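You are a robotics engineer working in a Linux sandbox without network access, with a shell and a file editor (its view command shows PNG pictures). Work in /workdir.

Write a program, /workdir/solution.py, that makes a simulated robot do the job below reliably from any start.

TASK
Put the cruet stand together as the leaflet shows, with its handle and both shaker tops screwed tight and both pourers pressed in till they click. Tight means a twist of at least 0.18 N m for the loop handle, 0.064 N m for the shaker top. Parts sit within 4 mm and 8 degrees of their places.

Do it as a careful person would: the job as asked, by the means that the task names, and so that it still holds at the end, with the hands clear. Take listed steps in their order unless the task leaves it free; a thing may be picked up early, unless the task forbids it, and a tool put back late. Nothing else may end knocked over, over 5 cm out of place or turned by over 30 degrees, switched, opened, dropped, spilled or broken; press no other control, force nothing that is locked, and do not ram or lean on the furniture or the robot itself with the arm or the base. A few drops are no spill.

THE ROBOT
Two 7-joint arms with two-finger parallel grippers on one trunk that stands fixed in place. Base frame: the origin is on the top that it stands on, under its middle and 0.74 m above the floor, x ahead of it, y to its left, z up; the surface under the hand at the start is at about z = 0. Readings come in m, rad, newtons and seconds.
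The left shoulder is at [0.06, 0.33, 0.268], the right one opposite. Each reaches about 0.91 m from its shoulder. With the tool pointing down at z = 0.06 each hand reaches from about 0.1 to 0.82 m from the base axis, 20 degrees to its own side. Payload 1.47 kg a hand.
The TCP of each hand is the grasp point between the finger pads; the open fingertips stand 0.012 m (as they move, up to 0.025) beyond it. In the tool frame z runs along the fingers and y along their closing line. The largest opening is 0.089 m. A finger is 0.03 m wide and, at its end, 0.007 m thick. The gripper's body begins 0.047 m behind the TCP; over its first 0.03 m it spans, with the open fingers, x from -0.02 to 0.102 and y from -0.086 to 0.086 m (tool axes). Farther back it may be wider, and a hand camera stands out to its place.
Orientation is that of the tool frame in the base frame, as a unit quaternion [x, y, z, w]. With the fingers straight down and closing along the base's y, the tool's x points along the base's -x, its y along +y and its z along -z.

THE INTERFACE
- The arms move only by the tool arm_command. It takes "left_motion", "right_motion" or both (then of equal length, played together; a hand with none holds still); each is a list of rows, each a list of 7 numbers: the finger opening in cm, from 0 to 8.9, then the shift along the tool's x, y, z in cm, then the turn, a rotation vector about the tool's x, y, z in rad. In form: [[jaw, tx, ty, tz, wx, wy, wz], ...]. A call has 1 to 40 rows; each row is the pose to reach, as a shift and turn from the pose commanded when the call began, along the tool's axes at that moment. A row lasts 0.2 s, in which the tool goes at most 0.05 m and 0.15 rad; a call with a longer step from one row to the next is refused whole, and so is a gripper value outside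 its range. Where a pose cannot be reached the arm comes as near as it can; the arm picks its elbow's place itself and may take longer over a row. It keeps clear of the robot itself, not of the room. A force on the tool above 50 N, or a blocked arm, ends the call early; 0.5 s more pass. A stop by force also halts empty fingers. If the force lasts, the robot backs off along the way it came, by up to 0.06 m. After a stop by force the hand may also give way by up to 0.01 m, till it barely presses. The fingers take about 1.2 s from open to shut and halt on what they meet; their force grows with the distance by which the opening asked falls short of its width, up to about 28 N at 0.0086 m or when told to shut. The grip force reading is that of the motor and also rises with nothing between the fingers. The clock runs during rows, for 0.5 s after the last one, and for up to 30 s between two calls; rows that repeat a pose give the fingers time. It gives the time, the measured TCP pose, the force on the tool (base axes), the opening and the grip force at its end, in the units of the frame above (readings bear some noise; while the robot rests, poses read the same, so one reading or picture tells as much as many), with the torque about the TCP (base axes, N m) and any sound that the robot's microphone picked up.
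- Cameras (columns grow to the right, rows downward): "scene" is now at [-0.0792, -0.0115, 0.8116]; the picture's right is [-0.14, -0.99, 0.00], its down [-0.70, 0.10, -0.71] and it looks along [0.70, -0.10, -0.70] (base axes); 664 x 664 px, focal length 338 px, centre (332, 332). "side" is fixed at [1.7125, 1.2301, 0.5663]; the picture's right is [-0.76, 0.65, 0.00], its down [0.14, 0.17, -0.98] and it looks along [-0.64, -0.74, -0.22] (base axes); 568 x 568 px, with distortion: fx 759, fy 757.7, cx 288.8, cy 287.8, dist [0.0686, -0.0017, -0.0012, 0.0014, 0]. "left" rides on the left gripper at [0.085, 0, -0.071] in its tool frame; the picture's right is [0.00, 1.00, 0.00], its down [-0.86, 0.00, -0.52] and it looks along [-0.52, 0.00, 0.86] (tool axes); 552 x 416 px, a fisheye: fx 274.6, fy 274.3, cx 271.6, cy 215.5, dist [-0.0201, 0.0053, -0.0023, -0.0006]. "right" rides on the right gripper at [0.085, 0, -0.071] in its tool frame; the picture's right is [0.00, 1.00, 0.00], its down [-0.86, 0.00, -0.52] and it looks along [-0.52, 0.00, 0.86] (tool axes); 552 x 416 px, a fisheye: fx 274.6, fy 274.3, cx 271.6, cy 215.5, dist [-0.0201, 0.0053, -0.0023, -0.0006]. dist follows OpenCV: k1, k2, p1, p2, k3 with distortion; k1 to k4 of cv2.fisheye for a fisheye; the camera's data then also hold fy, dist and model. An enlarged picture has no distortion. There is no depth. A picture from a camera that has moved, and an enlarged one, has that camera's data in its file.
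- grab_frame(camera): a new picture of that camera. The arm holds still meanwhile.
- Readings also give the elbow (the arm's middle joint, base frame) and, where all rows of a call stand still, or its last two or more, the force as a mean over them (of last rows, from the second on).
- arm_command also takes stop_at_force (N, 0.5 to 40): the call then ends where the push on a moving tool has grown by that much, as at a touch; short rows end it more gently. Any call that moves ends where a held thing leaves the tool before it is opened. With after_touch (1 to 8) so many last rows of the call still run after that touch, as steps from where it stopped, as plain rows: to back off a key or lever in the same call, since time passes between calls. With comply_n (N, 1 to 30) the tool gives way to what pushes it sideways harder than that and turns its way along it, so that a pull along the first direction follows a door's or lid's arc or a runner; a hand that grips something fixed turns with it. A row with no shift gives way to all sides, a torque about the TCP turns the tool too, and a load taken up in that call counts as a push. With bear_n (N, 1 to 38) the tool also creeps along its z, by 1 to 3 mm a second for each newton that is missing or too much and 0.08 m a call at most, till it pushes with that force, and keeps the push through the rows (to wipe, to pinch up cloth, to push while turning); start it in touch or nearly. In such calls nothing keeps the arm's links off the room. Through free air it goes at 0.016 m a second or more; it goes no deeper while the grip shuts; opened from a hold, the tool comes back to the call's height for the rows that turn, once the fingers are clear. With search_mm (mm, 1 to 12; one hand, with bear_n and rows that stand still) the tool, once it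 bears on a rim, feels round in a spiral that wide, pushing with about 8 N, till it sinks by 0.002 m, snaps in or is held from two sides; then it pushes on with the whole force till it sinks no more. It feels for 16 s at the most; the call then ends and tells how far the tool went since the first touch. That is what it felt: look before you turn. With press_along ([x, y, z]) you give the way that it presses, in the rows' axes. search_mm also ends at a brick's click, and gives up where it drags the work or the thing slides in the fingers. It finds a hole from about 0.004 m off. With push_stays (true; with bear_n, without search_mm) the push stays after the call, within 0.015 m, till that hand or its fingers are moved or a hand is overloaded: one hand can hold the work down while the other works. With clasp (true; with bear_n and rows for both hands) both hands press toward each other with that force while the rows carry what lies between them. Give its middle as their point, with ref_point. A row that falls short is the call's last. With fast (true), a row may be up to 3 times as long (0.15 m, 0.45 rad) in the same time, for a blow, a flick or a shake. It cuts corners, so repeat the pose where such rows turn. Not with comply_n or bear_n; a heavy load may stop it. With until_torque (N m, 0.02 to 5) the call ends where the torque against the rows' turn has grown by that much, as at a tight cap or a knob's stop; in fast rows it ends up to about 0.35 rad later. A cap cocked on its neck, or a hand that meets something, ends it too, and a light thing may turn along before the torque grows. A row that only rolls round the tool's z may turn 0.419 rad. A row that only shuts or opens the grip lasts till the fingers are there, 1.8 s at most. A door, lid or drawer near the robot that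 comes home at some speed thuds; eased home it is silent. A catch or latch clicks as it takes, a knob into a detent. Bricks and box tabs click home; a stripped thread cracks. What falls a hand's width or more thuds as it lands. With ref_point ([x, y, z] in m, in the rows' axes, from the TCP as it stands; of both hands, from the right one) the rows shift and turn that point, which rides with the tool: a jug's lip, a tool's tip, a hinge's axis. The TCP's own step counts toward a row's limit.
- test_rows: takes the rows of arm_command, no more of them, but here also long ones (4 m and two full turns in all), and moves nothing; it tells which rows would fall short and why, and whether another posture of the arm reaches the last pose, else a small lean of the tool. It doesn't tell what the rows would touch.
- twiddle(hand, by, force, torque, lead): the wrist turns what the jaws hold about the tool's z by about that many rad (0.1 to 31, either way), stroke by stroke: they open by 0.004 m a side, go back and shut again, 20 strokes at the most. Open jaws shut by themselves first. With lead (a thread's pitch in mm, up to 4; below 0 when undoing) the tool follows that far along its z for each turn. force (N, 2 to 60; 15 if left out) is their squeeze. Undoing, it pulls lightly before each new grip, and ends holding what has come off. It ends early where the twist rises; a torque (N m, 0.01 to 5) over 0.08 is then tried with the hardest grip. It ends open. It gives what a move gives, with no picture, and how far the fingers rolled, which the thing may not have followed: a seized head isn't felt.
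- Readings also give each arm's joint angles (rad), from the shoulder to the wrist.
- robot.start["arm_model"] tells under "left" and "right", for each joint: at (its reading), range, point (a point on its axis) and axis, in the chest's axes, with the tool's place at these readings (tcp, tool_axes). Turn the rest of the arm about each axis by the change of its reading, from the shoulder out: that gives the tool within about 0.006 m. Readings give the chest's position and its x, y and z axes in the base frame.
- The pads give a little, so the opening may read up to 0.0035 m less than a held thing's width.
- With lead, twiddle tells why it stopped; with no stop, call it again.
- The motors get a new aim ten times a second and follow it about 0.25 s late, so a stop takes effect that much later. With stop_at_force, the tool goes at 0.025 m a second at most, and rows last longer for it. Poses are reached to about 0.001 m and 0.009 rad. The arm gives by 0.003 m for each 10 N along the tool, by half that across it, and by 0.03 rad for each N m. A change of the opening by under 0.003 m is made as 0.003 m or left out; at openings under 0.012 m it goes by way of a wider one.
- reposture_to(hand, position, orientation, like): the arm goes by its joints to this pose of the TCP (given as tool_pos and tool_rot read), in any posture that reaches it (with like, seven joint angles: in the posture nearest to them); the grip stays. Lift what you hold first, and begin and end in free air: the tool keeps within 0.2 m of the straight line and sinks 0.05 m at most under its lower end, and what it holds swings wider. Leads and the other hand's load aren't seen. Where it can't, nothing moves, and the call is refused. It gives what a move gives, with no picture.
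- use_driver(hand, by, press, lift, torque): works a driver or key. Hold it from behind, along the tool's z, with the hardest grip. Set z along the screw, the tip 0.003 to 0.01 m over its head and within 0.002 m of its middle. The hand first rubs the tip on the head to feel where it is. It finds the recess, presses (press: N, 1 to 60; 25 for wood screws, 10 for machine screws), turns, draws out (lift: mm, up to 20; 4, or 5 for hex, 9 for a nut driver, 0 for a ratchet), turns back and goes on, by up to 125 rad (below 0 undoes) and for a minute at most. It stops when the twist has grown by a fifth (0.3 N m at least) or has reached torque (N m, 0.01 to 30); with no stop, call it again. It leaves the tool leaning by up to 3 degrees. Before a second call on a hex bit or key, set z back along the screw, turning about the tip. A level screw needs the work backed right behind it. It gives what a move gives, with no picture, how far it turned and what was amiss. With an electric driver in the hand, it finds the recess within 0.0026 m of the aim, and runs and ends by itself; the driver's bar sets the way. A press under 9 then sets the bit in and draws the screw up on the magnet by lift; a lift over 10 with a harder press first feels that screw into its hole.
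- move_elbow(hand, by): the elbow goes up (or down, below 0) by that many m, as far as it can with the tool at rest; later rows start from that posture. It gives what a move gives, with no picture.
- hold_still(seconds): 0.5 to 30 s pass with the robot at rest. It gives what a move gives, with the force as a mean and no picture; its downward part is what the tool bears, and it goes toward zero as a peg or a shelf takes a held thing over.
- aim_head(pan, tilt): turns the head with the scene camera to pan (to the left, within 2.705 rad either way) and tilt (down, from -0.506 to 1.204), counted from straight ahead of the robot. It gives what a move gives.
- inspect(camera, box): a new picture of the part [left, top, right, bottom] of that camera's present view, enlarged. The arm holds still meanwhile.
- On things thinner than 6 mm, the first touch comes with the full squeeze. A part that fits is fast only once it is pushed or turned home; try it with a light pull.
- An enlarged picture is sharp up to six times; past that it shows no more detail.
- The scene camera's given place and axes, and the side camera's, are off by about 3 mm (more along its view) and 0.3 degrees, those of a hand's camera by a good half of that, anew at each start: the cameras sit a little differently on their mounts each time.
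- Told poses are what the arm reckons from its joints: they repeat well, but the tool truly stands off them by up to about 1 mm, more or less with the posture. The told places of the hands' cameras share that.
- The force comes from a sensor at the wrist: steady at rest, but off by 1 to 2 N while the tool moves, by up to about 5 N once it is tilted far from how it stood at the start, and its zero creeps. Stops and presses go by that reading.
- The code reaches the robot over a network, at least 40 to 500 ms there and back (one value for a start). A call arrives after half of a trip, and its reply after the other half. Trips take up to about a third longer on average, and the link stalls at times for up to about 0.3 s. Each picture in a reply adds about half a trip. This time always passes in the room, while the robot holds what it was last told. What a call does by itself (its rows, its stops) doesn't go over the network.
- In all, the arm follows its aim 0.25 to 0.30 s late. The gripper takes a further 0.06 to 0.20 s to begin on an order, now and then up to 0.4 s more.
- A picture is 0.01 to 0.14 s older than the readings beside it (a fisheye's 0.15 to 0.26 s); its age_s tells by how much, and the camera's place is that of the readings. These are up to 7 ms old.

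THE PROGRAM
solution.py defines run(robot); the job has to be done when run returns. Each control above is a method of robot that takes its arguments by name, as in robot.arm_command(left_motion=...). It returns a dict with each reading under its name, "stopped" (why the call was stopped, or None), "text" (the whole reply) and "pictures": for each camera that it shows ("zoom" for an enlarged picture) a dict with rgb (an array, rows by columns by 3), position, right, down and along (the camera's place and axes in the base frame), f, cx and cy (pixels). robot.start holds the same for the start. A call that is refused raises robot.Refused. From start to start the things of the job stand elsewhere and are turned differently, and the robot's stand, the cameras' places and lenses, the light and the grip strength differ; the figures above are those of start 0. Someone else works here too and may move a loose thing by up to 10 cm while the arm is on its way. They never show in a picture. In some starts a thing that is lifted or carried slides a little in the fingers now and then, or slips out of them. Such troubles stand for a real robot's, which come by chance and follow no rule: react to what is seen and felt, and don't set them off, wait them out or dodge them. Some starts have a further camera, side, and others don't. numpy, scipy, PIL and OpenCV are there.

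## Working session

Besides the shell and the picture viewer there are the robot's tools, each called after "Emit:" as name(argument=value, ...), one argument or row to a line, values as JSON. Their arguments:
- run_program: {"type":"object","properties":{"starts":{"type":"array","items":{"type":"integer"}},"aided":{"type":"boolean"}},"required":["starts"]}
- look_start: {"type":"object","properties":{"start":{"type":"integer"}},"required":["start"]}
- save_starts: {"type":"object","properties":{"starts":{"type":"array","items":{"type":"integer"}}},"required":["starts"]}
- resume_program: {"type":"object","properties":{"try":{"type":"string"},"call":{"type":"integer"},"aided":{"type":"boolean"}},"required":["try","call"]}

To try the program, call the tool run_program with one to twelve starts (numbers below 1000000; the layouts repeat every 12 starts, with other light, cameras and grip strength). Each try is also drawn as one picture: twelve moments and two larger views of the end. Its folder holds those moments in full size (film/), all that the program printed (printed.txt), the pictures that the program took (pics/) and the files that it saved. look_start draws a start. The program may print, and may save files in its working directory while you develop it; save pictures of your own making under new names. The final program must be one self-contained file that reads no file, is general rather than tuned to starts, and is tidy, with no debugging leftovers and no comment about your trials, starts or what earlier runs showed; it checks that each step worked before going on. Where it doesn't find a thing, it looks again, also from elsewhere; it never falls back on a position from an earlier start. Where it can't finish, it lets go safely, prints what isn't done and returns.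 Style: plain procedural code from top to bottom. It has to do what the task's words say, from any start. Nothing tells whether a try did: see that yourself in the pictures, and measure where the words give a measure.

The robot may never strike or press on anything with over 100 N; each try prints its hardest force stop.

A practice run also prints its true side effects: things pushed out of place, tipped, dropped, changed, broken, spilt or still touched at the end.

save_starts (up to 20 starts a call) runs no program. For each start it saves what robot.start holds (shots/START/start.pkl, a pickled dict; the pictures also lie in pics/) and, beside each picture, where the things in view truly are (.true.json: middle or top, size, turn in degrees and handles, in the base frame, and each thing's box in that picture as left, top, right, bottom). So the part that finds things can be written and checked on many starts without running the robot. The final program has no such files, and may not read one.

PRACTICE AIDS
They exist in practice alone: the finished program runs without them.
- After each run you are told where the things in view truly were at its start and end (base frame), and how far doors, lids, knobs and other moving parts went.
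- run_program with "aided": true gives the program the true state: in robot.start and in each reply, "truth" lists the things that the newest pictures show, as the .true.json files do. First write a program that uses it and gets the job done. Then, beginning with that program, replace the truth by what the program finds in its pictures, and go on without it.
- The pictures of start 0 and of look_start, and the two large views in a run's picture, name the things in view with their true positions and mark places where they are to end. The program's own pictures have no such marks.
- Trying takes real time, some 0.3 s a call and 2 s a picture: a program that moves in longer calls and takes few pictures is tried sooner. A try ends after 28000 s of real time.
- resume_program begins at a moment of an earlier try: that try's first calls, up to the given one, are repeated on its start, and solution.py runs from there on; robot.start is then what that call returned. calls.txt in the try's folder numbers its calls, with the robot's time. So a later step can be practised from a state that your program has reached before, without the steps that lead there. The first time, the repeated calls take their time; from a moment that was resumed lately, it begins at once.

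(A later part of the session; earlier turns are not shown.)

```bash
cd /workdir; cat dev/p/2_arm.py dev/p/3_move.py
```

```text
# ---------------------------------------------------------------- arms

def call(control, **args):
    reply = getattr(state['robot'], control)(**args)
    if 'left_tool_pos' in reply:
        state['reply'] = reply
    state['snapped'] |= 'heard: snap' in reply['text']
    return reply


def reading(hand, what):
    return np.array(state['reply'][f'{hand}_{what}'], float)


def measured(hand):
    """The TCP's place and the tool's axes as they read now."""
    return reading(hand, 'tool_pos') * 1000, Rotation.from_quat(reading(hand, 'tool_rot')).as_matrix()


def width(hand):
    return reading(hand, 'gripper_width') * 1000


def camera_axes(picture):
    return np.array([picture[axis] for axis in ('right', 'down', 'along')]).T


def white_balance(rgb):
    """The gains that make the gripper's body, which shows at the foot of a hand camera's picture, grey."""
    rows, columns = rgb.shape[:2]
    body = np.median(rgb[-rows // 12:, columns // 3:-columns // 3], axis=(0, 1)) + BLACK
    return (body.prod() ** (1 / 3) / body).astype(np.float32)


def shoulder(hand):
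    return state['model'][hand]['points'][0]


def middle_yaw(hand, place):
    """The yaw at which the last joint is in the middle of its range."""
    d = np.asarray(place, float)[..., :2] - shoulder(hand)[:2]
    return np.degrees(np.arctan2(d[..., 1], d[..., 0])) + (180 if hand == 'left' else -180)


def within_wrist(hand, poses):
    """The same poses, with their yaw counted as the wrist can take it."""
    poses = np.array(poses, float)
    middle = middle_yaw(hand, poses)
    poses[..., 3] = middle + wrap(poses[..., 3] - middle)
    return poses


def actual(hand):
    """The hand's pose as it reads now."""
    place, axes = measured(hand)
    yaw = np.degrees(np.arctan2(-axes[0, 1], axes[1, 1]))
    near = state['pose'][hand][3]
    pitch = np.degrees(np.arctan2(axes[2, 0], -axes[2, 2]))
    return np.array([*place, near + wrap(yaw - near), pitch])


def begin(robot):
    things.clear()
    fitted.clear()
    state.update(robot=robot, reply=robot.start, model={}, lens={}, pose={}, aim={}, jaw={}, held={},
                 failed=[], doubts=[], loose=None, fallen={}, turned=0.0, sunk=0.0, cloth=np.zeros((0, 3)), snapped=False)
    chest = np.array(robot.start['chest position']) * 1000
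    chest_axes = np.array(robot.start['chest axes']).T
    for hand in HANDS:
        arm = robot.start['arm_model'][hand]
        axes = np.array(arm['axis']) @ chest_axes.T
        state['model'][hand] = dict(
            at=np.array(arm['at']), limits=np.array(arm['range']).T,
            points=np.array(arm['point']) * 1000 @ chest_axes.T + chest,
            axes=axes / np.linalg.norm(axes, axis=1, keepdims=True),
            tcp=chest_axes @ arm['tcp'] * 1000 + chest,
            tool=Rotation.from_matrix(chest_axes @ np.array(arm['tool_axes']).T).as_matrix())
        roll = np.degrees(reading(hand, 'joint angles')[6]) * (1 if hand == 'left' else -1)
        state['pose'][hand] = np.array([0, 0, 0, middle_yaw(hand, measured(hand)[0]) + roll, 0])
        state['pose'][hand] = actual(hand)
        state['aim'][hand] = tcp, tool = measured(hand)
        state['jaw'][hand] = min(89.0, width(hand))
        state['held'][hand] = None
        picture = robot.start['pictures'][hand]
        state['lens'][hand] = dict(
            eye=(1000 * np.array(picture['position']) - tcp) @ tool, axes=tool.T @ camera_axes(picture), f=picture['f'],
            centre=np.array([picture['cx'], picture['cy']]), size=np.array(picture['rgb'].shape[1::-1]),
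            gains=white_balance(picture['rgb']))


def forward(hand, joints):
    """For rows of joint angles: the TCP, the tool's axes, and each joint's point and axis."""
    arm = state['model'][hand]
    spin, shift = np.tile(np.eye(3), (len(joints), 1, 1)), np.zeros((len(joints), 3))
    points, axes = [], []
    for j, angle in enumerate((joints - arm['at']).T[..., None, None]):
        points.append(spin @ arm['points'][j] + shift)
        axes.append(spin @ arm['axes'][j])
        skew = np.cross(np.eye(3), arm['axes'][j])
        spin = spin @ (np.eye(3) + np.sin(angle) * skew + (1 - np.cos(angle)) * skew @ skew)
        shift = points[j] - spin @ arm['points'][j]
    return spin @ arm['tcp'] + shift, spin @ arm['tool'], np.stack(points, 1), np.stack(axes, 1)


def follow(hand, joints, poses, rounds):
    """The joint angles that take the arm on to these poses by the least motion, and how far it falls short."""
    low, high = state['model'][hand]['limits']
    wanted = tool_axes(poses)
    for left in range(rounds, -1, -1):
        tcp, tool, points, axes = forward(hand, joints)
        miss = np.hstack([poses[:, :3] - tcp, 300 * Rotation.from_matrix(wanted @ tool.transpose(0, 2, 1)).as_rotvec()])
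        if left:
            gain = np.concatenate([np.cross(axes, tcp[:, None] - points), 300 * axes], 2)
            step = (gain @ np.linalg.solve(gain.transpose(0, 2, 1) @ gain + 100 * np.eye(6), miss[..., None]))[..., 0]
            step /= np.maximum(1, np.abs(step).max(1, keepdims=True) / 0.4)
            joints = np.clip(joints + step, low + 0.1, high - 0.1)
    return joints, np.linalg.norm(miss, axis=1)


def postures(hand, poses, swivel=0):
    """Elbow-up joint angles for these poses, and whether each pose is reached with room to spare.

    With a swivel, in rad, the shoulder faces farther inward and the upper arm rolls outward.
    """
    poses = np.atleast_2d(poses)
    side = 1 if hand == 'left' else -1
    middle = middle_yaw(hand, poses)
    joints = np.tile([0, 0.1, 0, 1.8, 0, 1.2, 0], (len(poses), 1))
    joints[:, 0] = swivel - side * np.radians(wrap(middle - 180))
    joints[:, 2] = -swivel
    joints[:, 6] = side * np.radians(np.clip(poses[:, 3] - middle, -150, 150))
    for share in (0, 0.35, 0.7):
        joints, _ = follow(hand, joints, poses * [1, 1, 1, 1, share], 3)
    joints, short = follow(hand, joints, poses, 6)
    return joints, (short < 0.5) & (np.abs(joints[:, 3] - 1.85) < 1) & (joints[:, 5] > 0.25) & (np.abs(joints[:, 6]) < 2.7)


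def arm_room(hand, joints):
    """The gap between the arm and the leaflet. The upper arm bulges to the inner side, next to the shoulder."""
    if 'leaflet' not in things:
        return np.full(len(joints), 100.0)
    _, _, points, axes = forward(hand, joints)
    upper = axes[:, 2] * np.sign(((points[:, 3] - points[:, 1]) * axes[:, 2]).sum(1, keepdims=True))
    facing = heading(np.degrees(joints[:, 0]) * (-1 if hand == 'left' else 1))
    inward = np.cross(facing, [0, 0, 1 if hand == 'left' else -1])
    balls = [points[:, 1] + a * upper + max(0, 69 - 0.38 * a) * inward for a in range(5, 240, 26)]
    balls += list(np.linspace(points[:, 3], points[:, 5], 8))
    return cKDTree(placed(skin('leaflet'), things['leaflet'])).query(np.array(balls))[0].min(0) - 70


def hand_boxes(opening):
    """Boxes round the gripper, as rows of x, |y| and height over the TCP, each from and to."""
    o = opening / 2
    t = 55 - np.sqrt(55 ** 2 - (o - 8.5) ** 2)
    return np.array([
        (-15, 15, o, o + 8, t - 24.5, t - 16), (-16, 16, o, o + 15, t - 16, t + 14),
        (-13, 13, 0, o + 27, t + 14, t + 25), (-13, 13, 0, 0.8 * o + 43, t + 25, 40),
        (-13, 13, 0, 0.67 * o + 57, 40, 78), (-28, 30, 0, 52, 47, 80), (-38, 38, 0, 52, 80, 150),
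        (-56, -33, 0, 17, 81, 118), (72, 107, 0, 25, 64, 100), (37, 92, 0, 20, 88, 130),
        (-45, 45, 0, 45, 150, 290)])


def hand_skin(boxes, step):
    """Points in and on these boxes of the gripper, in the tool's frame."""
    half = np.vstack([grid(*[line([a], [b], step)[:, 0] for a, b in box.reshape(3, 2)]) for box in boxes])
    return np.vstack([half * [1, 1, -1], half * [1, -1, -1]])


def load(hand):
    """Points on what the hand holds, in the tool's frame."""
    held = state['held'][hand]
    return skin(held['name']) @ held['axes'].T + held['foot'] if held else np.zeros((0, 3))


def room(poses, opening, points):
    """The gap between the gripper at each pose and the nearest of the points, or the floor under its body."""
    poses = np.atleast_2d(poses)
    boxes = hand_boxes(opening)
    gaps = []
    for pose in poses:
        axes = tool_axes(pose)
        local = (points - pose[:3]) @ axes * [1, 1, -1]
        local[:, 1] = np.abs(local[:, 1])
        local = local[(np.abs(local - [25, 0, 130]) < [125, 130, 200]).all(1)][:, None]
        outside = np.maximum(np.maximum(boxes[:, 0::2] - local, local - boxes[:, 1::2]), 0)
        low = pose[2] + np.minimum(boxes[5:, 0] * axes[2, 0], boxes[5:, 1] * axes[2, 0]) - boxes[5:, 4] * axes[2, 2]
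        gaps.append(min(np.sqrt((outside ** 2).sum(-1).min(initial=40 ** 2)), low.min() - TRAY_FLOOR))
    return np.array(gaps)


def merit(hand, poses, opening, points, lift=112):
    """The least gap on the way straight down to each pose; -100 where the arm does not reach, next to none where it has failed."""
    poses = np.atleast_2d(poses)
    gaps = np.full(len(poses), 40.0)
    swivels = np.clip(np.abs(poses[:, 1]) / 400 - 0.2, 0, 0.9)  # out at its side, the arm can turn away from the leaflet
    for height in (0, max(lift - 14, 30)):
        good = postures(hand, raised(poses, height))[1]
        gaps = np.minimum(gaps, np.where(good, arm_room(hand, postures(hand, raised(poses, height), swivels)[0]), -100))
    for failed in state['failed']:
        gaps = np.where((np.abs(poses - failed)[:, [0, 1, 3, 4]] < [12, 12, 25, 25]).all(1), np.minimum(gaps, 0.6), gaps)
    for height in np.arange(0, lift + 1, 14):
        good = gaps > 0
        gaps[good] = np.minimum(gaps[good], room(raised(poses[good], height), opening, points))
    return gaps


# ---------------------------------------------------------------- moves

def send(hand, poses, **options):
    """Plays the poses as one call, and keeps track of the pose that the arm has been told."""
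    poses = np.atleast_2d(poses)
    place, axes = state['aim'][hand]
    turns = Rotation.from_matrix(axes.T @ tool_axes(poses)).as_rotvec()
    rows = np.hstack([np.full((len(poses), 1), state['jaw'][hand] / 10), (poses[:, :3] - place) @ axes / 10, turns])
    stopped = call('arm_command', **{f'{hand}_motion': rows.tolist()}, **options)['stopped']
    state['pose'][hand] = poses[-1]
    state['aim'][hand] = poses[-1, :3], tool_axes(poses[-1])
    if stopped:
        state['pose'][hand] = poses[len(poses) // 2]
        state['pose'][hand] = actual(hand)
        state['aim'][hand] = measured(hand)
    if state['held'][hand] and state['jaw'][hand] == 0 and width(hand) < 1:
        name = state['held'][hand]['name']
        state['fallen'] = {name: state['pose'][hand][:2]}
        raise RuntimeError(f'the {name} has slipped out of the fingers')
    return stopped


def move(hand, goal, step=35, swing=8, **options):
    """Goes to the goal, or along a list of them, by at most step mm and swing degrees a row.

    Returns why it stopped, if it did.
    """
    corners = np.vstack([state['pose'][hand], goal])
    spans = np.diff(corners, axis=0)
    rows = np.maximum(np.linalg.norm(spans[:, :3], axis=1) / step, np.linalg.norm(spans[:, 3:], axis=1) / swing)
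    rows = np.cumsum(np.append(0, rows + 1e-9))
    ticks = np.linspace(0, rows[-1], int(np.ceil(rows[-1])) + 1)[1:]
    poses = np.column_stack([np.interp(ticks, rows, column) for column in corners.T])
    while len(poses):
        count = min(39, 1 + np.argmax(np.append(np.abs(poses[1:, 3] - state['pose'][hand][3]) > 185, True)))
        stopped = send(hand, np.vstack([poses[:count], poses[count - 1]]), **options)
        if stopped:
            return stopped
        poses = poses[count:]
    return None


def glide(hand, goal, step=35, swing=8):
    """A move through free air. Where the hand ends tells how far off the told pose has crept."""
    stopped = move(hand, goal, step, swing)
    place, axes = measured(hand)
    aim_place, aim_axes = state['aim'][hand]
    off = np.linalg.norm(place - aim_place)
    share = 1 if off > 1.5 else 0.3
    twist = Rotation.from_matrix(axes @ aim_axes.T).as_rotvec()
    state['aim'][hand] = aim_place + share * (place - aim_place), Rotation.from_rotvec(share * twist).as_matrix() @ aim_axes
    if stopped or off > 25:
        state['pose'][hand] = actual(hand)
        raise RuntimeError(f'the {hand} hand did not get where it should: {stopped or "it fell short"}')
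    if off > 1.5:
        move(hand, state['pose'][hand])


def set_jaws(hand, opening):
    """Opens or shuts the fingers; returns the opening that they reach."""
    state['jaw'][hand] = opening
    call('arm_command', **{f'{hand}_motion': [[opening / 10, 0, 0, 0, 0, 0, 0]] * 2})
    return width(hand)


def push(hand, force, rest):
    """Presses till the force on the tool reads about that much more than at rest."""
    for _ in range(5):
        lack = force - (reading(hand, 'ft_force') - rest)
        if abs(lack[2]) < 1.2 and np.abs(lack[:2]).max() < 2:
            break
        move(hand, state['pose'][hand] - [*np.clip(lack * [0.25, 0.25, 0.65], -9, 9), 0, 0], step=4)


def routes(hand, start, goal):
    """Level ways from start to goal: straight or bent, with the hand turning early, late or all along."""
    t = np.linspace(0, 1, 48)[:, None]
    early, late = np.minimum(2 * t, 1), np.maximum(2 * t - 1, 0)
    across = np.cross([0, 0, 1], goal[:3] - start[:3])[:2] / max(np.linalg.norm(goal[:2] - start[:2]), 1)
    half = (start[:2] + goal[:2]) / 2
    hub = (shoulder(hand) - 480 * heading(middle_yaw(hand, half)))[:2]
    ways = []
    for bend in [half + side * across for side in (0, 50, -50, 110, -110)] + [hub]:
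        for share in (t, early, late, np.clip(3 * t - 1, 0, 1)):
            way = start + share * (goal - start)
            way[:, :2] = start[:2] + early * (bend - start[:2]) + late * (goal[:2] - bend)
            ways.append(way)
            if not state['held'][hand] or start[4] * goal[4] < -100:
                ways.append(np.hstack([way[:, :4], start[4] * np.maximum(1 - 3 * t, 0) + goal[4] * np.maximum(3 * t - 2, 0)]))
    return np.array(ways)


def clear_heights(hand, ways):
    """How high the hand has to be along each way, for itself and its load to pass over everything."""
    held = state['held'][hand]
    other = HANDS[hand == 'left']
    points = np.vstack([obstacles(held and held['name']), placed(circle(60, 500), [*state['pose'][other][:3], 0, 0])])
    corner, cell = np.array([-200, -1100]), 4
    heights = np.full((350, 550), DISH_FLOOR, np.float32)
    np.maximum.at(heights, tuple(((points[:, :2] - corner) // cell).astype(int).T), points[:, 2])
    heights = cv2.dilate(heights, cv2.getStructuringElement(cv2.MORPH_ELLIPSE, (7, 7)))
    body = np.vstack([hand_skin(hand_boxes(max(state['jaw'][hand], width(hand))), 20), load(hand)[::3]])
    # These parts can slide far down in the fingers and still be held.
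    margin = {'handle': 45, 'carrier': 24, 'dish': 24}.get(held and held['name'], 18)
    needs = []
    for way in ways:
        swept = body @ tool_axes(way).transpose(0, 2, 1)
        cells = np.clip((swept[..., :2] + way[:, None, :2] - corner) // cell, 0, np.array(heights.shape) - 1).astype(int)
        needs.append((heights[cells[..., 0], cells[..., 1]] - swept[..., 2]).max(1) + margin)
    return np.array(needs)


def plan_way(hand, goal):
    """The lowest way to the goal that clears everything, and by how much the arm fails on it."""
    start = actual(hand)
    ways = routes(hand, start, goal)
    lengths = np.linalg.norm(np.diff(ways[..., :2], axis=1), axis=2).sum(1)
    # A load is carried low. Each way is also tried high up, where the wrist is bent more and does not flip.
    levels = np.append(np.minimum(0 if state['held'][hand] else 170, lengths), np.full(len(ways), 250))
    ways, needs, lengths = [np.concatenate([rows, rows]) for rows in (ways, clear_heights(hand, ways), lengths)]
    count = ways.shape[1]
    needs[:, count // 4:-count // 4] = np.maximum(needs[:, count // 4:-count // 4], levels[:, None])
    needs[:, 0], needs[:, -1] = np.maximum(needs[:, 0], start[2]), np.maximum(needs[:, -1], goal[2])
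    ramps = np.maximum(np.abs(np.arange(count)[:, None] - np.arange(count)) - 1, 0) * 12
    needs = (needs[:, None] - ramps).max(2)
    ways[..., 2] = np.minimum(np.maximum.accumulate(needs, 1), np.maximum.accumulate(needs[:, ::-1], 1)[:, ::-1])
    ways = np.concatenate([np.linspace(start, ways[:, 0], 4, axis=1), ways, np.linspace(ways[:, -1], goal, 4, axis=1)], 1)
    joints = [np.tile(reading(hand, 'joint angles'), (len(ways), 1))]
    faults = np.zeros(len(ways))
    for poses in ways.transpose(1, 0, 2):
        angles, short = follow(hand, joints[-1], poses, 2)
        faults = np.max([faults, short - 2, 50 * (np.abs(angles - joints[-1]).max(1) - 0.6)], 0)
        joints.append(angles)
    joints = np.array(joints)
    gaps = arm_room(hand, joints.reshape(-1, 7)).reshape(joints.shape[:2])
    faults = np.maximum(faults, np.minimum(gaps[0], 0) - gaps.min(0))
    strain = 60 * np.maximum(0.9 - joints[..., 3].min(0), 0) + 3 * np.maximum(12 - gaps.min(0), 0)
    strain += 60 * np.maximum(np.abs(joints[-1, :, 2]) - 0.4, 0) + 800 * np.maximum(0.3 - joints[..., 5].min(0), 0)
    best = np.argmin(ways[..., 2].mean(1) + lengths / 10 + strain + 50 * faults)
    return ways[best], faults[best]


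def set_elbow(hand, goal):
    """Lifts the hand and sets the arm's posture anew, if that has wandered or would do badly on the way to the goal."""
    pose = raised(state['pose'][hand], max(0, 260 - state['pose'][hand][2]))
    swivels = np.arange(0, 1.3, 0.3)
    starts, good = postures(hand, np.tile(pose, (len(swivels), 1)), swivels)
    joints = np.vstack([reading(hand, 'joint angles'), starts])
    wandered, flipped = np.abs(joints[0] - joints[1])[[2, 4]] > [0.3, 1.5]
    gaps = 12
    for passed in line(pose, goal, 15):
        joints, short = follow(hand, joints, np.tile(passed, (len(joints), 1)), 3)
        gaps = np.minimum(gaps, np.minimum(arm_room(hand, joints), 12) - np.minimum(short, 30))
    keep = 8 if state['held'][hand] else 2 - 5 * wandered - 50 * flipped
    choice = np.argmax(gaps + [keep, *np.where(good, -swivels, -np.inf)])
    if choice:
        glide(hand, pose)
        reply = call('reposture_to', hand=hand, position=(pose[:3] / 1000).tolist(), like=starts[choice - 1].tolist(),
                     orientation=Rotation.from_matrix(tool_axes(pose)).as_quat().tolist())
        state['aim'][hand] = measured(hand) if reply['stopped'] else (pose[:3], tool_axes(pose))


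def travel(hand, goal):
    """Takes the hand over everything to the goal."""
    goal = np.asarray(goal, float)
    if np.abs(goal - state['pose'][hand]).max() < 12:
        return glide(hand, goal)
    set_elbow(hand, goal)
    way, fault = plan_way(hand, goal)
    if fault > 6:
        state['failed'].append(goal)
        raise RuntimeError(f'the {hand} hand has no way to where it should go')
    if not state['held'][hand]:
        return glide(hand, way, 45)
    before = width(hand)
    glide(hand, way[3], 10)  # the arm cuts corners, and a load has to be up before it goes sideways
    if width(hand) < before - 2:
        raise RuntimeError(f'the {state["held"][hand]["name"]} has slipped down in the fingers')
    glide(hand, way[3:], 25)


def station(hand, y):
    """A pose high over the table, from which the hand's camera looks down on it."""
    side = 1 if hand == 'left' else -1
    return np.array([470, y * side, 340, 180 * side, 15.0])


def park(hand):
    if np.abs(state['pose'][hand] - station(hand, 480)).max() > 5:
        travel(hand, station(hand, 480))


def use(hand):
    """Gets the other hand out of the way."""
    park(HANDS[hand == 'left'])
```

```bash
cd /workdir; cat dev/p/4_see.py dev/p/5_find.py
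```

```text
# ---------------------------------------------------------------- outlines and how well a picture shows them

def rim(radius, z, front, back=None, x=0.0, y=0.0):
    """A round edge. It shows where the face `front` is turned to the eye, and the face `back` away from it.

    A face is given by its normal: 0 outward, 90 up, 180 inward. An edge is a set of rows, each with a point,
    the edge's direction, an offset across the line of sight, and two normals that must face the eye.
    """
    out = circle(radius, 0, step=2 + radius / 10) / radius
    normals = [out * np.cos(a) + [0, 0, np.sin(a)] for a in np.radians([front, front if back is None else back + 180])]
    return np.hstack([out * radius + [x, y, z], np.cross([0, 0, 1], out), 0 * out[:, :1], *normals])


def ridge(a, b, normal=(0, 0, 1), offset=0.0, step=3):
    """A straight edge from a to b."""
    points, along = line(a, b, step), np.subtract(b, a) / np.linalg.norm(np.subtract(b, a))
    return np.array([[*p, *along, offset, *normal, *normal] for p in (points[1:] + points[:-1]) / 2])


def ridges(corners, step=3):
    return np.vstack([ridge(a, b, step=step) for a, b in zip(corners, corners[1:])])


def flanks(radius, a, b):
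    """The two outlines of a round bar from a to b; a and b may be plain heights on the axis."""
    a, b = [p if np.ndim(p) else (0, 0, p) for p in (a, b)]
    return np.vstack([ridge(a, b, (0, 0, 0), side * radius) for side in (1, -1)])


LOOP = heading(np.arange(-150, 151, 10))[:, ::-1] * 20.5 + [0, 0, 71.5]
EDGES = {
    'dish': [rim(82.6, 12, 90), rim(79.6, 12, 90), rim(77.7, 6, 180)],
    'carrier': [ridges(frame((8.9, 8.9), 66.4), 2), ridges(frame((4.5, 4.5), 66.4), 2)] + [
        rim(r - inward, z, face, None, x, y) for x, y, r in RINGS.values()
        for inward, z, face in ((0, 33, 90), (2.4, 33, 90), (0, 24.8, 0), (2.3, 24.8, 180))],
    'handle': [flanks(4, a, b) for a, b in zip(LOOP, LOOP[1:])] + [flanks(7.9, 16, 46)] * 2,
    'cruet': [flanks(21, 2, 66), rim(20.5, 0, 0), rim(21, 22.3, 0), rim(21.2, 60.5, 0), rim(20.8, 68.7, 180, 90),
              rim(14.9, 76.3, 90), rim(10.5, 96, 90), rim(10.5, 110, 90), flanks(10.4, 97, 109), flanks(7, 97, 109)],
    'shaker': [flanks(16.1, 2, 48), rim(15.2, 0, 0), rim(16.1, 12.6, 0), rim(16.1, 49.8, 0), rim(16.1, 49.6, 90, 0),
               rim(14.1, 47.4, 90), rim(12, 50.2, 90), rim(12.1, 60.2, 90), flanks(12, 51, 60)],
    'holder': [flanks(13.9, 0, 52), rim(13.8, 0, 0), rim(14, 52, 0), rim(14, 52, 90, 0), rim(13.8, 0, -90, 0)],
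    'top': [flanks(16, 0, 13), rim(16, 0, 0), rim(16, 13.5, 0), rim(16, 13.5, 70, 0), rim(16, 0, -70, 0), rim(13, 0, -70, 70)],
    'pourer': [flanks(6.7, 0, 11), flanks(11.9, 12, 23), flanks(3.2, 28, 37), flanks(2.7, 37, 45), flanks(2.1, 45, 54),
               rim(6.3, 0, 0), rim(6.3, 0, -90, 0), rim(11.8, 12, 0), rim(11.8, 12, -90, 0), rim(11.8, 23.4, 0),
               rim(11.8, 23.4, 75, 0)],
    'socket': [rim(11.5, 12, 90), rim(7.5, 12, 90), rim(11.5, 0, 0)],
    'tray': [ridges(frame(TRAY_HALF, TRAY_RIM), 12)],
    'leaflet': [ridges([(97, -210, 0), (97, 210, 0), (-53, 210, 265), (-53, -210, 265), (97, -210, 0)], 12),
                ridges([(60, -210, 0), (-96, -210, 0), (-96, 210, 0), (60, 210, 0)], 12)],
}
# Where the coloured things show their colour, and that colour as logarithms of red/green, green/blue and brightness.
PAINT = {
    'cruet': [rim(21, 30, 0), rim(21, 42, 0), rim(9, 74, 90)], 'shaker': [rim(16, 20, 0), rim(16, 27, 0)],
    'holder': [rim(6, 68, 90), rim(11, 58, 0), rim(11, 64, 0)], 'top': [rim(8, 17, 90), rim(8, 0, -90), rim(16, 7, 0)],
    'pourer': [rim(12, 18, 0), rim(7, 6, 0), rim(9, 25, 90)], 'socket': [rim(9.5, 12, 90)],
    'tray': [ridges(frame(TRAY_HALF - 20, TRAY_FLOOR), 40)], 'cloth': [ridge((-1, 0, 20), (1, 0, 20))],
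}
COLOUR = {'oil': (0.12, 0.9, 4.55), 'vinegar': (0.66, -0.07, 4.3), 'salt': (0, 0.03, 4.95), 'pepper': (0.06, 0.15, 3.65),
          'holder': (0.13, 0.25, 4.25), 'top': (0, 0.01, 4.75), 'pourer': (-0.03, 0.01, 4),
          'tray': (-0.28, 0.16, 4.5), 'socket': (-0.33, 0.16, 4.45)}


def edges(name):
    """A thing's edges. Once the carrier sits on the dish, the dish is known by both."""
    model = np.vstack(EDGES[shape(name)])
    if name == 'dish' and fitted:
        model = np.vstack([model, edges('carrier') + DISH_FLOOR * np.eye(13)[2]])
    return model


def project(view, points):
    """Columns and rows of the points in the picture."""
    seen = (points - view['eye']) @ view['axes']
    depth = np.maximum(seen[..., 2], 1)
    return view['f'] * seen[..., 0] / depth + view['cx'], view['f'] * seen[..., 1] / depth + view['cy']


def prepare(picture, gains=1):
    """A picture with its camera in mm, and its edges as thin lines that carry their doubled direction."""
    tone = cv2.GaussianBlur(np.sqrt(picture['rgb'].astype(np.float32) + 8), (0, 0), 1.0)
    gx, gy = cv2.Sobel(tone, -1, 1, 0), cv2.Sobel(tone, -1, 0, 1)
    strength = gx ** 2 + gy ** 2
    channel = strength.argmax(2)[..., None]
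    dx, dy = [(1000 * np.take_along_axis(g, channel, 2)[..., 0]).astype(np.int16) for g in (gx, gy)]
    thin = cv2.Canny(dx, dy, 0, 0, L2gradient=True) > 0
    strength = strength.sum(2)
    weight = thin / (strength + 25 * np.percentile(strength, 30) + 0.5)
    lines = np.dstack([(gx ** 2 - gy ** 2).sum(2), 2 * (gx * gy).sum(2)]) * weight[..., None]
    rgb = (picture['rgb'] + BLACK) * gains - BLACK
    rgb = np.clip(np.where(picture['rgb'] > 250, rgb.max(2, keepdims=True), rgb), 0, 255).astype(np.uint8)
    return dict(rgb=cv2.GaussianBlur(rgb, (0, 0), 1.0), lines=lines.astype(np.float32), blur=0,
                eye=1000 * np.array(picture['position']), axes=camera_axes(picture),
                f=picture['f'], cx=picture['cx'], cy=picture['cy'])


def photo(hand, place, size):
    """An enlarged picture from the hand's camera of what lies within size of the place.

    The camera is reckoned from the tool, so that its error is the same when a part is taken and when it is set.
    """
    lens = state['lens'][hand]
    tcp, tool = measured(hand)
    ray = ((place - tcp) @ tool - lens['eye']) @ lens['axes']
    aside = np.linalg.norm(ray[:2]) + 1e-6
    half = min(lens['size'].min() // 2, int(lens['f'] * np.arctan(size / np.linalg.norm(ray))))
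    centre = np.clip(lens['centre'] + lens['f'] * np.arctan2(aside, ray[2]) * ray[:2] / aside, half, lens['size'] - half)
    box = [int(edge) for edge in (*(centre - half), *(centre + half))]
    view = prepare(call('inspect', camera=hand, box=box)['pictures']['zoom'], lens['gains'])
    view.update(eye=tcp + tool @ lens['eye'], axes=tool @ lens['axes'])
    return view


def sample(image, columns, rows):
    return cv2.remap(image, columns.astype(np.float32), rows.astype(np.float32), cv2.INTER_LINEAR)


def outline(view, model, poses):
    """For each pose and edge point: its column and row, its doubled direction, and how much it shows."""
    spin = turn(poses[:, 3], poses[:, 4])
    to_camera = (view['axes'].T @ spin).astype(np.float32)
    point, along, front, back = [
        np.moveaxis((to_camera.reshape(-1, 3) @ model[:, i:i + 3].T.astype(np.float32)).reshape(len(poses), 3, -1), 1, 0)
        for i in (0, 3, 7, 10)]
    ray = point + ((poses[:, :3] - view['eye']) @ view['axes']).T[..., None].astype(np.float32)
    shows = ((ray * front).sum(0) <= 0) & ((ray * back).sum(0) <= 0)
    radius = model[:, 6].astype(np.float32)
    if radius.any():
        near = ray - along * (ray * along).sum(0)
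        apart = np.maximum((near ** 2).sum(0), 1)
        shows &= apart > radius ** 2
        ray += (np.cross(along, near, axis=0) * np.sqrt(np.abs(apart - radius ** 2)) - near * radius) * (radius / apart)
    x, y = ray[:2] / np.maximum(ray[2], 1)
    dx, dy = along[0] - x * along[2], along[1] - y * along[2]
    length = np.sqrt(dx ** 2 + dy ** 2) + 1e-6
    columns, rows = view['f'] * x + view['cx'], view['f'] * y + view['cy']
    shows &= (np.minimum(columns, rows) > 0) & (columns < view['rgb'].shape[1] - 1) & (rows < view['rgb'].shape[0] - 1)
    return columns, rows, np.stack([dy ** 2 - dx ** 2, -2 * dx * dy], -1) / length[..., None] ** 2, shows * length


def match(views, model, poses, slack):
    """For each pose, the share of the outline that the pictures show to within about slack mm."""
    found, total, shown = np.zeros((3, len(poses)))
    middles = poses[:, :3] + turn(poses[:, 3], poses[:, 4]) @ model[:, :3].mean(0)
    reach = np.ptp(model[:, :3], axis=0).max() / 2
    for view in views:
        distance = np.linalg.norm(middles - view['eye'], axis=1)
        half = np.array(view['rgb'].shape[1::-1])[:, None] / 2
        inside = np.flatnonzero((np.abs(project(view, middles) - half) < half + reach * view['f'] / distance).all(0))
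        if not len(inside):
            continue
        blur = 1.4 ** max(0, round(np.log(slack * view['f'] / distance[inside].mean()) / np.log(1.4)))
        if blur != view['blur']:
            view.update(blur=blur, blurred=cv2.GaussianBlur(view['lines'], (0, 0), blur) * 2.5 * blur)
        for part in np.array_split(inside, 1 + len(inside) * len(model) // 50000):
            columns, rows, direction, weight = outline(view, model, poses[part])
            fit = np.minimum(np.einsum('nmi,nmi->nm', sample(view['blurred'], columns, rows), direction), 1)
            found[part] += (fit * weight).sum(1) / distance[part] ** 4
            total[part] += weight.sum(1) / distance[part] ** 4
            shown[part] += weight.sum(1)
    return found / (total + 1e-20) * np.minimum(1, shown / (0.22 * len(model)))


def colours(views, name, poses):
    """The mean colour that the pictures show where the thing would show its own."""
    found, total = np.zeros((len(poses), 3)), np.full((len(poses), 1), 1e-3)
    paint = np.vstack(PAINT[shape(name)])
    spin = turn(poses[:, 3], poses[:, 4]).transpose(0, 2, 1)
    for view in views:
        ray = view['eye'] - poses[:, None, :3] - paint[:, :3] @ spin
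        columns, rows, _, shows = outline(view, paint, poses)
        weight = (shows > 0) * ((ray * (paint[:, 7:10] @ spin)).sum(-1) / (ray ** 2).sum(-1) * 400) ** 2
        found += (np.log(sample(view['rgb'], columns, rows) + 8.0) * weight[..., None]).sum(1)
        total += weight.sum(1, keepdims=True)
    return found / total @ np.array([[1, 0, 1 / 3], [-1, 1, 1 / 3], [0, -1, 1 / 3]])


def nearest(view, points):
    """A picture of how far from the eye the body with these points is; infinite where it is not."""
    depths = (points - view['eye']) @ view['axes'][:, 2]
    spots = np.column_stack([*np.clip(project(view, points), -999, 9999), depths])[depths > 20]
    picture = np.full(view['rgb'].shape[:2], 1e6, np.float32)
    for column, row, depth in spots[np.argsort(-spots[:, 2])]:
        cv2.circle(picture, (int(column), int(row)), int(4 * view['f'] / depth + 0.5), depth, -1)
    return picture


def in_sight(view, model, pose, cover):
    """The edges at this pose that the body with the points `cover` does not hide."""
    columns, rows, _, _ = outline(view, model, pose[None])
    depths = (placed(model[:, :3], pose) - view['eye']) @ view['axes'][:, 2]
    shown = sample(nearest(view, cover), columns, rows)[0] > depths - 5
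    return model[shown] if shown.mean() > 0.15 else model


def climb(rate, pose, moves, size, least=0.05):
    """The pose near this one that rates best. It tries mixes of the moves, in ever smaller sizes."""
    mixes = grid(*[[0, -1, 1]] * len(moves)) @ np.array(moves, float)
    for _ in range(60):
        rates = rate(pose + size * mixes, max(size, 0.35))
        pose = pose + size * mixes[np.argmax(rates)]
        if np.argmax(rates) == 0:
            size /= 2
            if size < least:
                break
    return pose, rates.max()


# ---------------------------------------------------------------- finding things

# The ways in which a thing can rest, as (height of its foot, tilt); the usual way comes first.
RESTS = {'cruet': [(0, 0), (21, 90)], 'shaker': [(0, 0), (16, 90)], 'holder': [(0, 0), (14, 90)],
         'top': [(0, 0), (16, 90), (18, 180)], 'pourer': [(12, 90), (0, 0)], 'handle': [(0, 0), (10.5, 93)]}
# The ways in which a fallen thing may lean on others, as (height of its lowest point, tilt).
LEANS = np.vstack([grid([0, 9], [30, 45, 60, 75, 105, 120, 135]), grid([33], [75, 90, 105])])
MIDDLE = {'cruet': 40, 'shaker': 28, 'holder': 28, 'handle': 48, 'top': 9, 'pourer': 18}
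# The things to look for. The plainest come first, and then no longer mislead the search for the others.
SOUGHT = ('dish', 'carrier', 'oil', 'vinegar', 'pepper', 'salt', 'socket 1', 'socket 2', 'socket 3',
          'handle', 'top 1', 'top 2', 'holder', 'pourer 1', 'pourer 2')
TRAYS = ('tray 1', 'tray 2')


def middle(name, poses):
    poses = np.asarray(poses)
    return poses[..., :3] + MIDDLE.get(shape(name), 10) * turn(poses[..., 3], poses[..., 4])[..., 2]


def is_round(name, tilt):
    """Whether the thing looks the same at any yaw."""
    turns = shape(name) in ('carrier', 'handle', 'tray', 'leaflet') or name == 'dish' and fitted
    return not turns and not 5 < tilt < 175


def doubt(name):
    """Notes that the thing may not be where it was seen."""
    state['doubts'].append((name, middle(name, things[name])))


def doubts(name, poses):
    """By how much these poses of the thing are marked down for earlier doubts."""
    near = [np.linalg.norm(middle(name, poses) - place, axis=-1) < 15 for doubted, place in state['doubts'] if doubted == name]
    return 0.12 * sum(near)


def rating(views, name, poses, slack):
    """How well the pictures show the thing at each pose, by its outline and its colour."""
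    rates = match(views, edges(name), poses, slack)
    if name.split()[0] in COLOUR:
        gap = np.linalg.norm((colours(views, name, poses) - COLOUR[name.split()[0]]) / [0.15, 0.3, 0.5], axis=1)
        rates -= (0.4 if shape(name) in ('tray', 'shaker') else 0.12) * np.clip(gap - 1.2, 0, 3)
    if name == 'handle':  # it stands in a socket on a tray, and hardly anywhere else
        rates -= 0.1 * ((floor(poses) != TRAY_FLOOR) & (poses[:, 4] < 5))
    return rates


def leans(name, pose):
    """Whether a thing that does not stand lies across something."""
    if not 5 < pose[4] < 175:
        return False
    points = obstacles(name)
    axis = placed(line((0, 0, 0), (0, 0, skin(name)[:, 2].max()), 3), pose)
    return cKDTree(points[points[:, 2] > 10, :2]).query(axis[:, :2])[0].min() < 6


def refine(views, name, model, pose, size, slack):
    """The best pose near this one, resting in the same way, and how well its outline shows."""
    moves = [[1, 0, 0, 0, 0], [0, 1, 0, 0, 0]]
    if not is_round(name, pose[4]):
        by = 0.4 if shape(name) in ('tray', 'leaflet') else 1.5
        moves.append([*np.cross(middle(name, pose) - pose[:3], [0, 0, np.radians(by)]), by, 0])
    if leans(name, pose):
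        moves.append([*(-MIDDLE[shape(name)] * np.radians(3) * turn(*pose[3:])[:, 0]), 0, 3])
    elif 5 < pose[4] < 175:
        height, tilt = min(RESTS[shape(name)], key=lambda rest: abs(rest[1] - 90))
        pose = np.array([*pose[:2], floor(middle(name, pose)) + height, pose[3], tilt])
    return climb(lambda poses, step: match(views, model, poses, max(step, slack)), pose, moves, size, slack / 4)


def scan(views, name, poses, step):
    """The best pose near any of these, which lie about step apart, and its rating."""
    model = edges(name)
    for thin, keep in ((len(model) // 24 | 1, max(3000, len(poses) // 30)), (len(model) // 70 | 1, 1500)):
        rates = [match(views, model[::thin], part, step * 0.6) for part in np.array_split(poses, 1 + len(poses) // 80000)]
        poses = poses[np.argsort(-np.concatenate(rates))[:keep]]
    rates = rating(views, name, poses, step * 0.6)
    found = []
    for _ in range(8):
        best = poses[np.argmax(rates)]
        found.append(refine(views, name, model, best, step / 2, step / 4)[0])
        rates[(np.linalg.norm(poses[:, :3] - best[:3], axis=1) < 2.5 * step) & (np.abs(wrap(poses[:, 3] - best[3])) < 25)] = -1
    rates = rating(views, name, np.array(found), step / 4) - doubts(name, np.array(found))
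    return found[np.argmax(rates)], rates.max()


def search_among(views, name, places, rests, step, favour):
    """The best pose of the thing at any of these places, resting in any of these ways, and its rating plus the favour."""
    yaws = np.arange(0, 180, 4) if shape(name) == 'tray' else np.arange(0, 360, 12)
    poses = np.vstack([grid([0], [0], [height], [0] if is_round(name, tilt) else yaws, [tilt]) for height, tilt in rests])
    poses[:, :2] -= middle(name, poses)[:, :2]
    pose, rate = scan(views, name, (places[:, None] + poses).reshape(-1, 5), step) if len(places) else (None, 0)
    return pose, rate + favour


def search(views, name):
    """Searches for the thing in each way that it can rest: round where it was last, then on the whole table."""
    step = {'tray': 12, 'dish': 6, 'carrier': 5}.get(shape(name), 4)
    places = grid(np.arange(340, 770, step), np.arange(-680, 720, step), [0], [0], [0])
    trays = np.array([pose for other, pose in things.items() if shape(other) == 'tray' and other != name])
    if shape(name) == 'tray' and len(trays):
        places = places[np.linalg.norm(places[:, :2] - trays[0, :2], axis=1) > 200]
    elif len(trays):
        places = places[places[:, 0] < trays[:, 0].max() + 190]
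        places[:, 2] = floor(places) * (name != 'dish')
    if len(state['cloth']):
        places = places[cKDTree(state['cloth'][:, :2]).query(places[:, :2])[0] > 5]
    rests, found = RESTS.get(shape(name), [(0, 0)]), []
    if name in things and shape(name) in RESTS:
        near = places[np.linalg.norm(places[:, :2] - state['fallen'].get(name, things[name][:2]), axis=1) < 130]
        beside = near[cKDTree(obstacles(name)[:, :2]).query(near[:, :2])[0] < 25]
        leaning = [(base - (skin(name) @ turn(0, tilt)[2]).min(), tilt) for base, tilt in LEANS]
        found = [search_among(views, name, near, [rest], step, 0.12) for rest in rests]
        found.append(search_among(views, name, beside, leaning, step, 0.09))
    enough = 0.6 if found else 0.5
    for rest in rests:
        if not any(rate > enough for _, rate in found):
            found.append(search_among(views, name, places, [rest], step, 0 if rest == rests[0] else -0.05))
    return max(found, key=lambda item: item[1])


def note(name, pose):
    """Notes where a thing is. It takes along what sits on it."""
    old = things.get(name, pose)
    by = pose[3] - old[3]
    for part in things.keys() & PARTS:
        offset = things[part][:3] - old[:3]
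        if offset[2] > 3 and np.linalg.norm(offset[:2]) < (75 if name == 'dish' else 8):
            things[part] = np.array([*placed(offset, [*pose[:3], by, 0]), things[part][3] + by, things[part][4]])
    things[name] = pose


def blank(views, points):
    """Wipes out the edges near these points, which a thing that has been found accounts for."""
    for view in views:
        view['lines'][nearest(view, points) < 1e5] = view['blur'] = 0


def blank_long_lines(views):
    """Wipes out straight edges that are longer than any part has, such as those of the trays and the table."""
    detector = cv2.createLineSegmentDetector(cv2.LSD_REFINE_NONE, 0.5)
    for view in views:
        for channel in cv2.split(np.uint8(15 * np.sqrt(view['rgb'] + 8.0))):
            found = detector.detect(channel)[0]
            for a, b in [] if found is None else found.reshape(-1, 2, 2).round().astype(int):
                if np.linalg.norm(b - a) > len(channel) / 3:
                    cv2.line(view['lines'], a.tolist(), b.tolist(), (0, 0), 5)
        view['blur'] = 0


def find_cloth(views):
    """Points over a heap of red cloth, which is taken to rise steeply from its edge."""
    xs, ys = np.arange(250, 800, 6), np.arange(-800, 1000, 6)
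    places = grid(xs, ys, [0], [0], [0])
    colour = cv2.GaussianBlur(colours(views, 'cloth', places).reshape(len(xs), len(ys), 3), (0, 0), 1.5)
    red = ((colour[..., 0] > 0.31) & (colour[..., 1] < 0.28)).astype(np.uint8)
    red = cv2.morphologyEx(red, cv2.MORPH_OPEN, cv2.getStructuringElement(cv2.MORPH_ELLIPSE, (13, 13)))
    places[:, 2] = np.minimum(7 * cv2.distanceTransform(red, cv2.DIST_L2, 3).ravel(), 140)
    return places[places[:, 2] > 0, :3]


def find_leaflet():
    """The leaflet stands next to the arms; the head's camera looks down on it."""
    call('aim_head', pan=0, tilt=1.2)
    rows, columns = state['robot'].start['pictures']['scene']['rgb'].shape[:2]
    box = [columns // 5, rows // 5, columns * 4 // 5, rows * 4 // 5]
    view = prepare(call('inspect', camera='scene', box=box)['pictures']['zoom'])
    poses = grid(np.arange(100, 320, 8), np.arange(-400, 400, 8), [0], np.arange(-20, 21, 2), [0])
    pose, rate = scan([view], 'leaflet', poses, 8)
    if rate > 0.3:
        things['leaflet'] = pose


def account_for(views, name, pose):
    note(name, pose)
    for part in [name] + fitted * (name == 'dish'):
        if part not in TRAYS:
            blank(views, placed(skin(part), things[part]))


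def check_or_search(views, names):
    """Checks that each of these things is where it was, and searches for the others. Returns the missing ones."""
    unknown, missing = [], []
    for name in names:
        known = name in things and name not in (state['loose'], *state['fallen']) and not doubts(name, things[name])
        pose, rate = refine(views, name, edges(name), things[name], 2, 1) if known else (None, 0)
        account_for(views, name, pose) if rate > 0.4 else unknown.append(name)
    for name in unknown:
        pose, rate = search(views, name)
        if name == state['loose']:  # these pictures do not tell a part in its seat from that seat
            seat = things[name] if seated(name) else seat_pose(name)
            pose, rate = max((pose, rate), (seat, max(0.31, 0.6 - doubts(name, seat))), key=lambda item: item[1])
        account_for(views, name, pose) if rate > 0.3 else missing.append(name)
    return missing


def identify(views):
    """Finds everything in these pictures. Returns the missing parts."""
    state['cloth'] = find_cloth(views)
    if len(state['cloth']):
        blank(views, state['cloth'] * [1, 1, 0])
    check_or_search(views, TRAYS)
    blank_long_lines(views)
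    names = [name for name in SOUGHT if name not in fitted and (name != 'socket 3' or name in things)]
    return [name for name in check_or_search(views, names) if name in PARTS]


def fingers(hand):
    """Points on the hand's fingers, in the base frame."""
    tcp, tool = measured(hand)
    return hand_skin(hand_boxes(width(hand) + 4)[:2], 6) @ tool.T + tcp


def survey():
    """Looks down on the table with both hands. What is not found is looked for again from elsewhere."""
    if 'leaflet' not in things:
        find_leaflet()
    for shift in ([0, 0, 0, 0, 0], [50, 40, -30, 0, 0], [-30, -40, 0, 0, 10]):
        views = []
        for hand in HANDS:
            use(hand)
            for y in (100, 290, 480):
                travel(hand, station(hand, y) + shift)
                for x, aside in grid([455, 620], [-120, 120]):
                    views.append(photo(hand, np.array([x, state['pose'][hand][1] + aside, 0]), 135))
                    blank(views[-1:], fingers(hand))
        missing = identify(views)
        if not missing:
            return
    raise RuntimeError(f'the {missing[0]} is nowhere to be seen')


def locate(view, name, pose, cover):
    """The pose of a thing in a close picture, near the given one, and its rating."""
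    model = in_sight(view, edges(name), pose, cover)
    shifts = np.arange(-8, 9, 2)
    poses = pose + grid(shifts, shifts, [0], [0] if is_round(name, pose[4]) else np.arange(-12, 13, 3), [0])
    rates = match([view], model, poses, 1.2) - 0.015 * seated(name) * np.linalg.norm(poses[:, :2] - pose[:2], axis=1)
    return refine([view], name, model, poses[np.argmax(rates)], 1, 0.4)


def look(hand, name):
    """Finds a thing exactly, in a close picture of where it should be. Returns the picture, and whether it is beyond doubt."""
    view = photo(hand, middle(name, things[name]), 110 if name in ('dish', 'carrier') else 68)
    tcp, tool = measured(hand)
    held = state['held'][hand]
    others = obstacles(name, held and held['name'], name == 'dish' and 'carrier')
    cover = np.vstack([others, fingers(hand), load(hand) @ tool.T + tcp])
    pose, rate = locate(view, name, things[name], cover)
    if shape(name) == 'top' and is_round(name, pose[4]) and not seated(name):
        flipped = np.array([*placed(np.array([0, 0, 18]), pose), pose[3], 180 - pose[4]])
        flipped, better = locate(view, name, flipped, cover)
        if better > max(rate + 0.1, 0.4):
            things[name] = flipped
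            raise RuntimeError(f'the {name} lies the other way up')
    if rate < 0.3:
        doubt(name)
        raise RuntimeError(f'the {name} is not where it should be')
    note(name, pose)
    if rate > 0.45:
        state['doubts'] = [(other, place) for other, place in state['doubts'] if other != name or np.linalg.norm(place - middle(name, pose)) > 15]
    return view, rate > 0.45


def calibrate(hand):
    """Looks at the dish from three sides. The part of its place that turns with the hand is the camera's error."""
    use(hand)
    terms, places = [], []
    for yaw in middle_yaw(hand, things['dish']) + np.array([-110, 0, 110]):
        travel(hand, [*things['dish'][:2], 150, yaw, 0])
        views = [look(hand, 'dish')[0]]
        places += list(climb(lambda poses, step: match(views, edges('dish'), poses, step), things['dish'], np.eye(5)[:3], 2)[0][:3])
        terms += list(np.hstack([np.eye(3)[:, :2], -measured(hand)[1]]))
    fit = np.linalg.lstsq(terms, places, rcond=None)[0]
    if np.abs(terms @ fit - places).max() > 1.5:
        raise RuntimeError('the dish has moved between the pictures')
    state['lens'][hand]['eye'] += fit[2:]
    things['dish'][:2] = fit[:2]
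```

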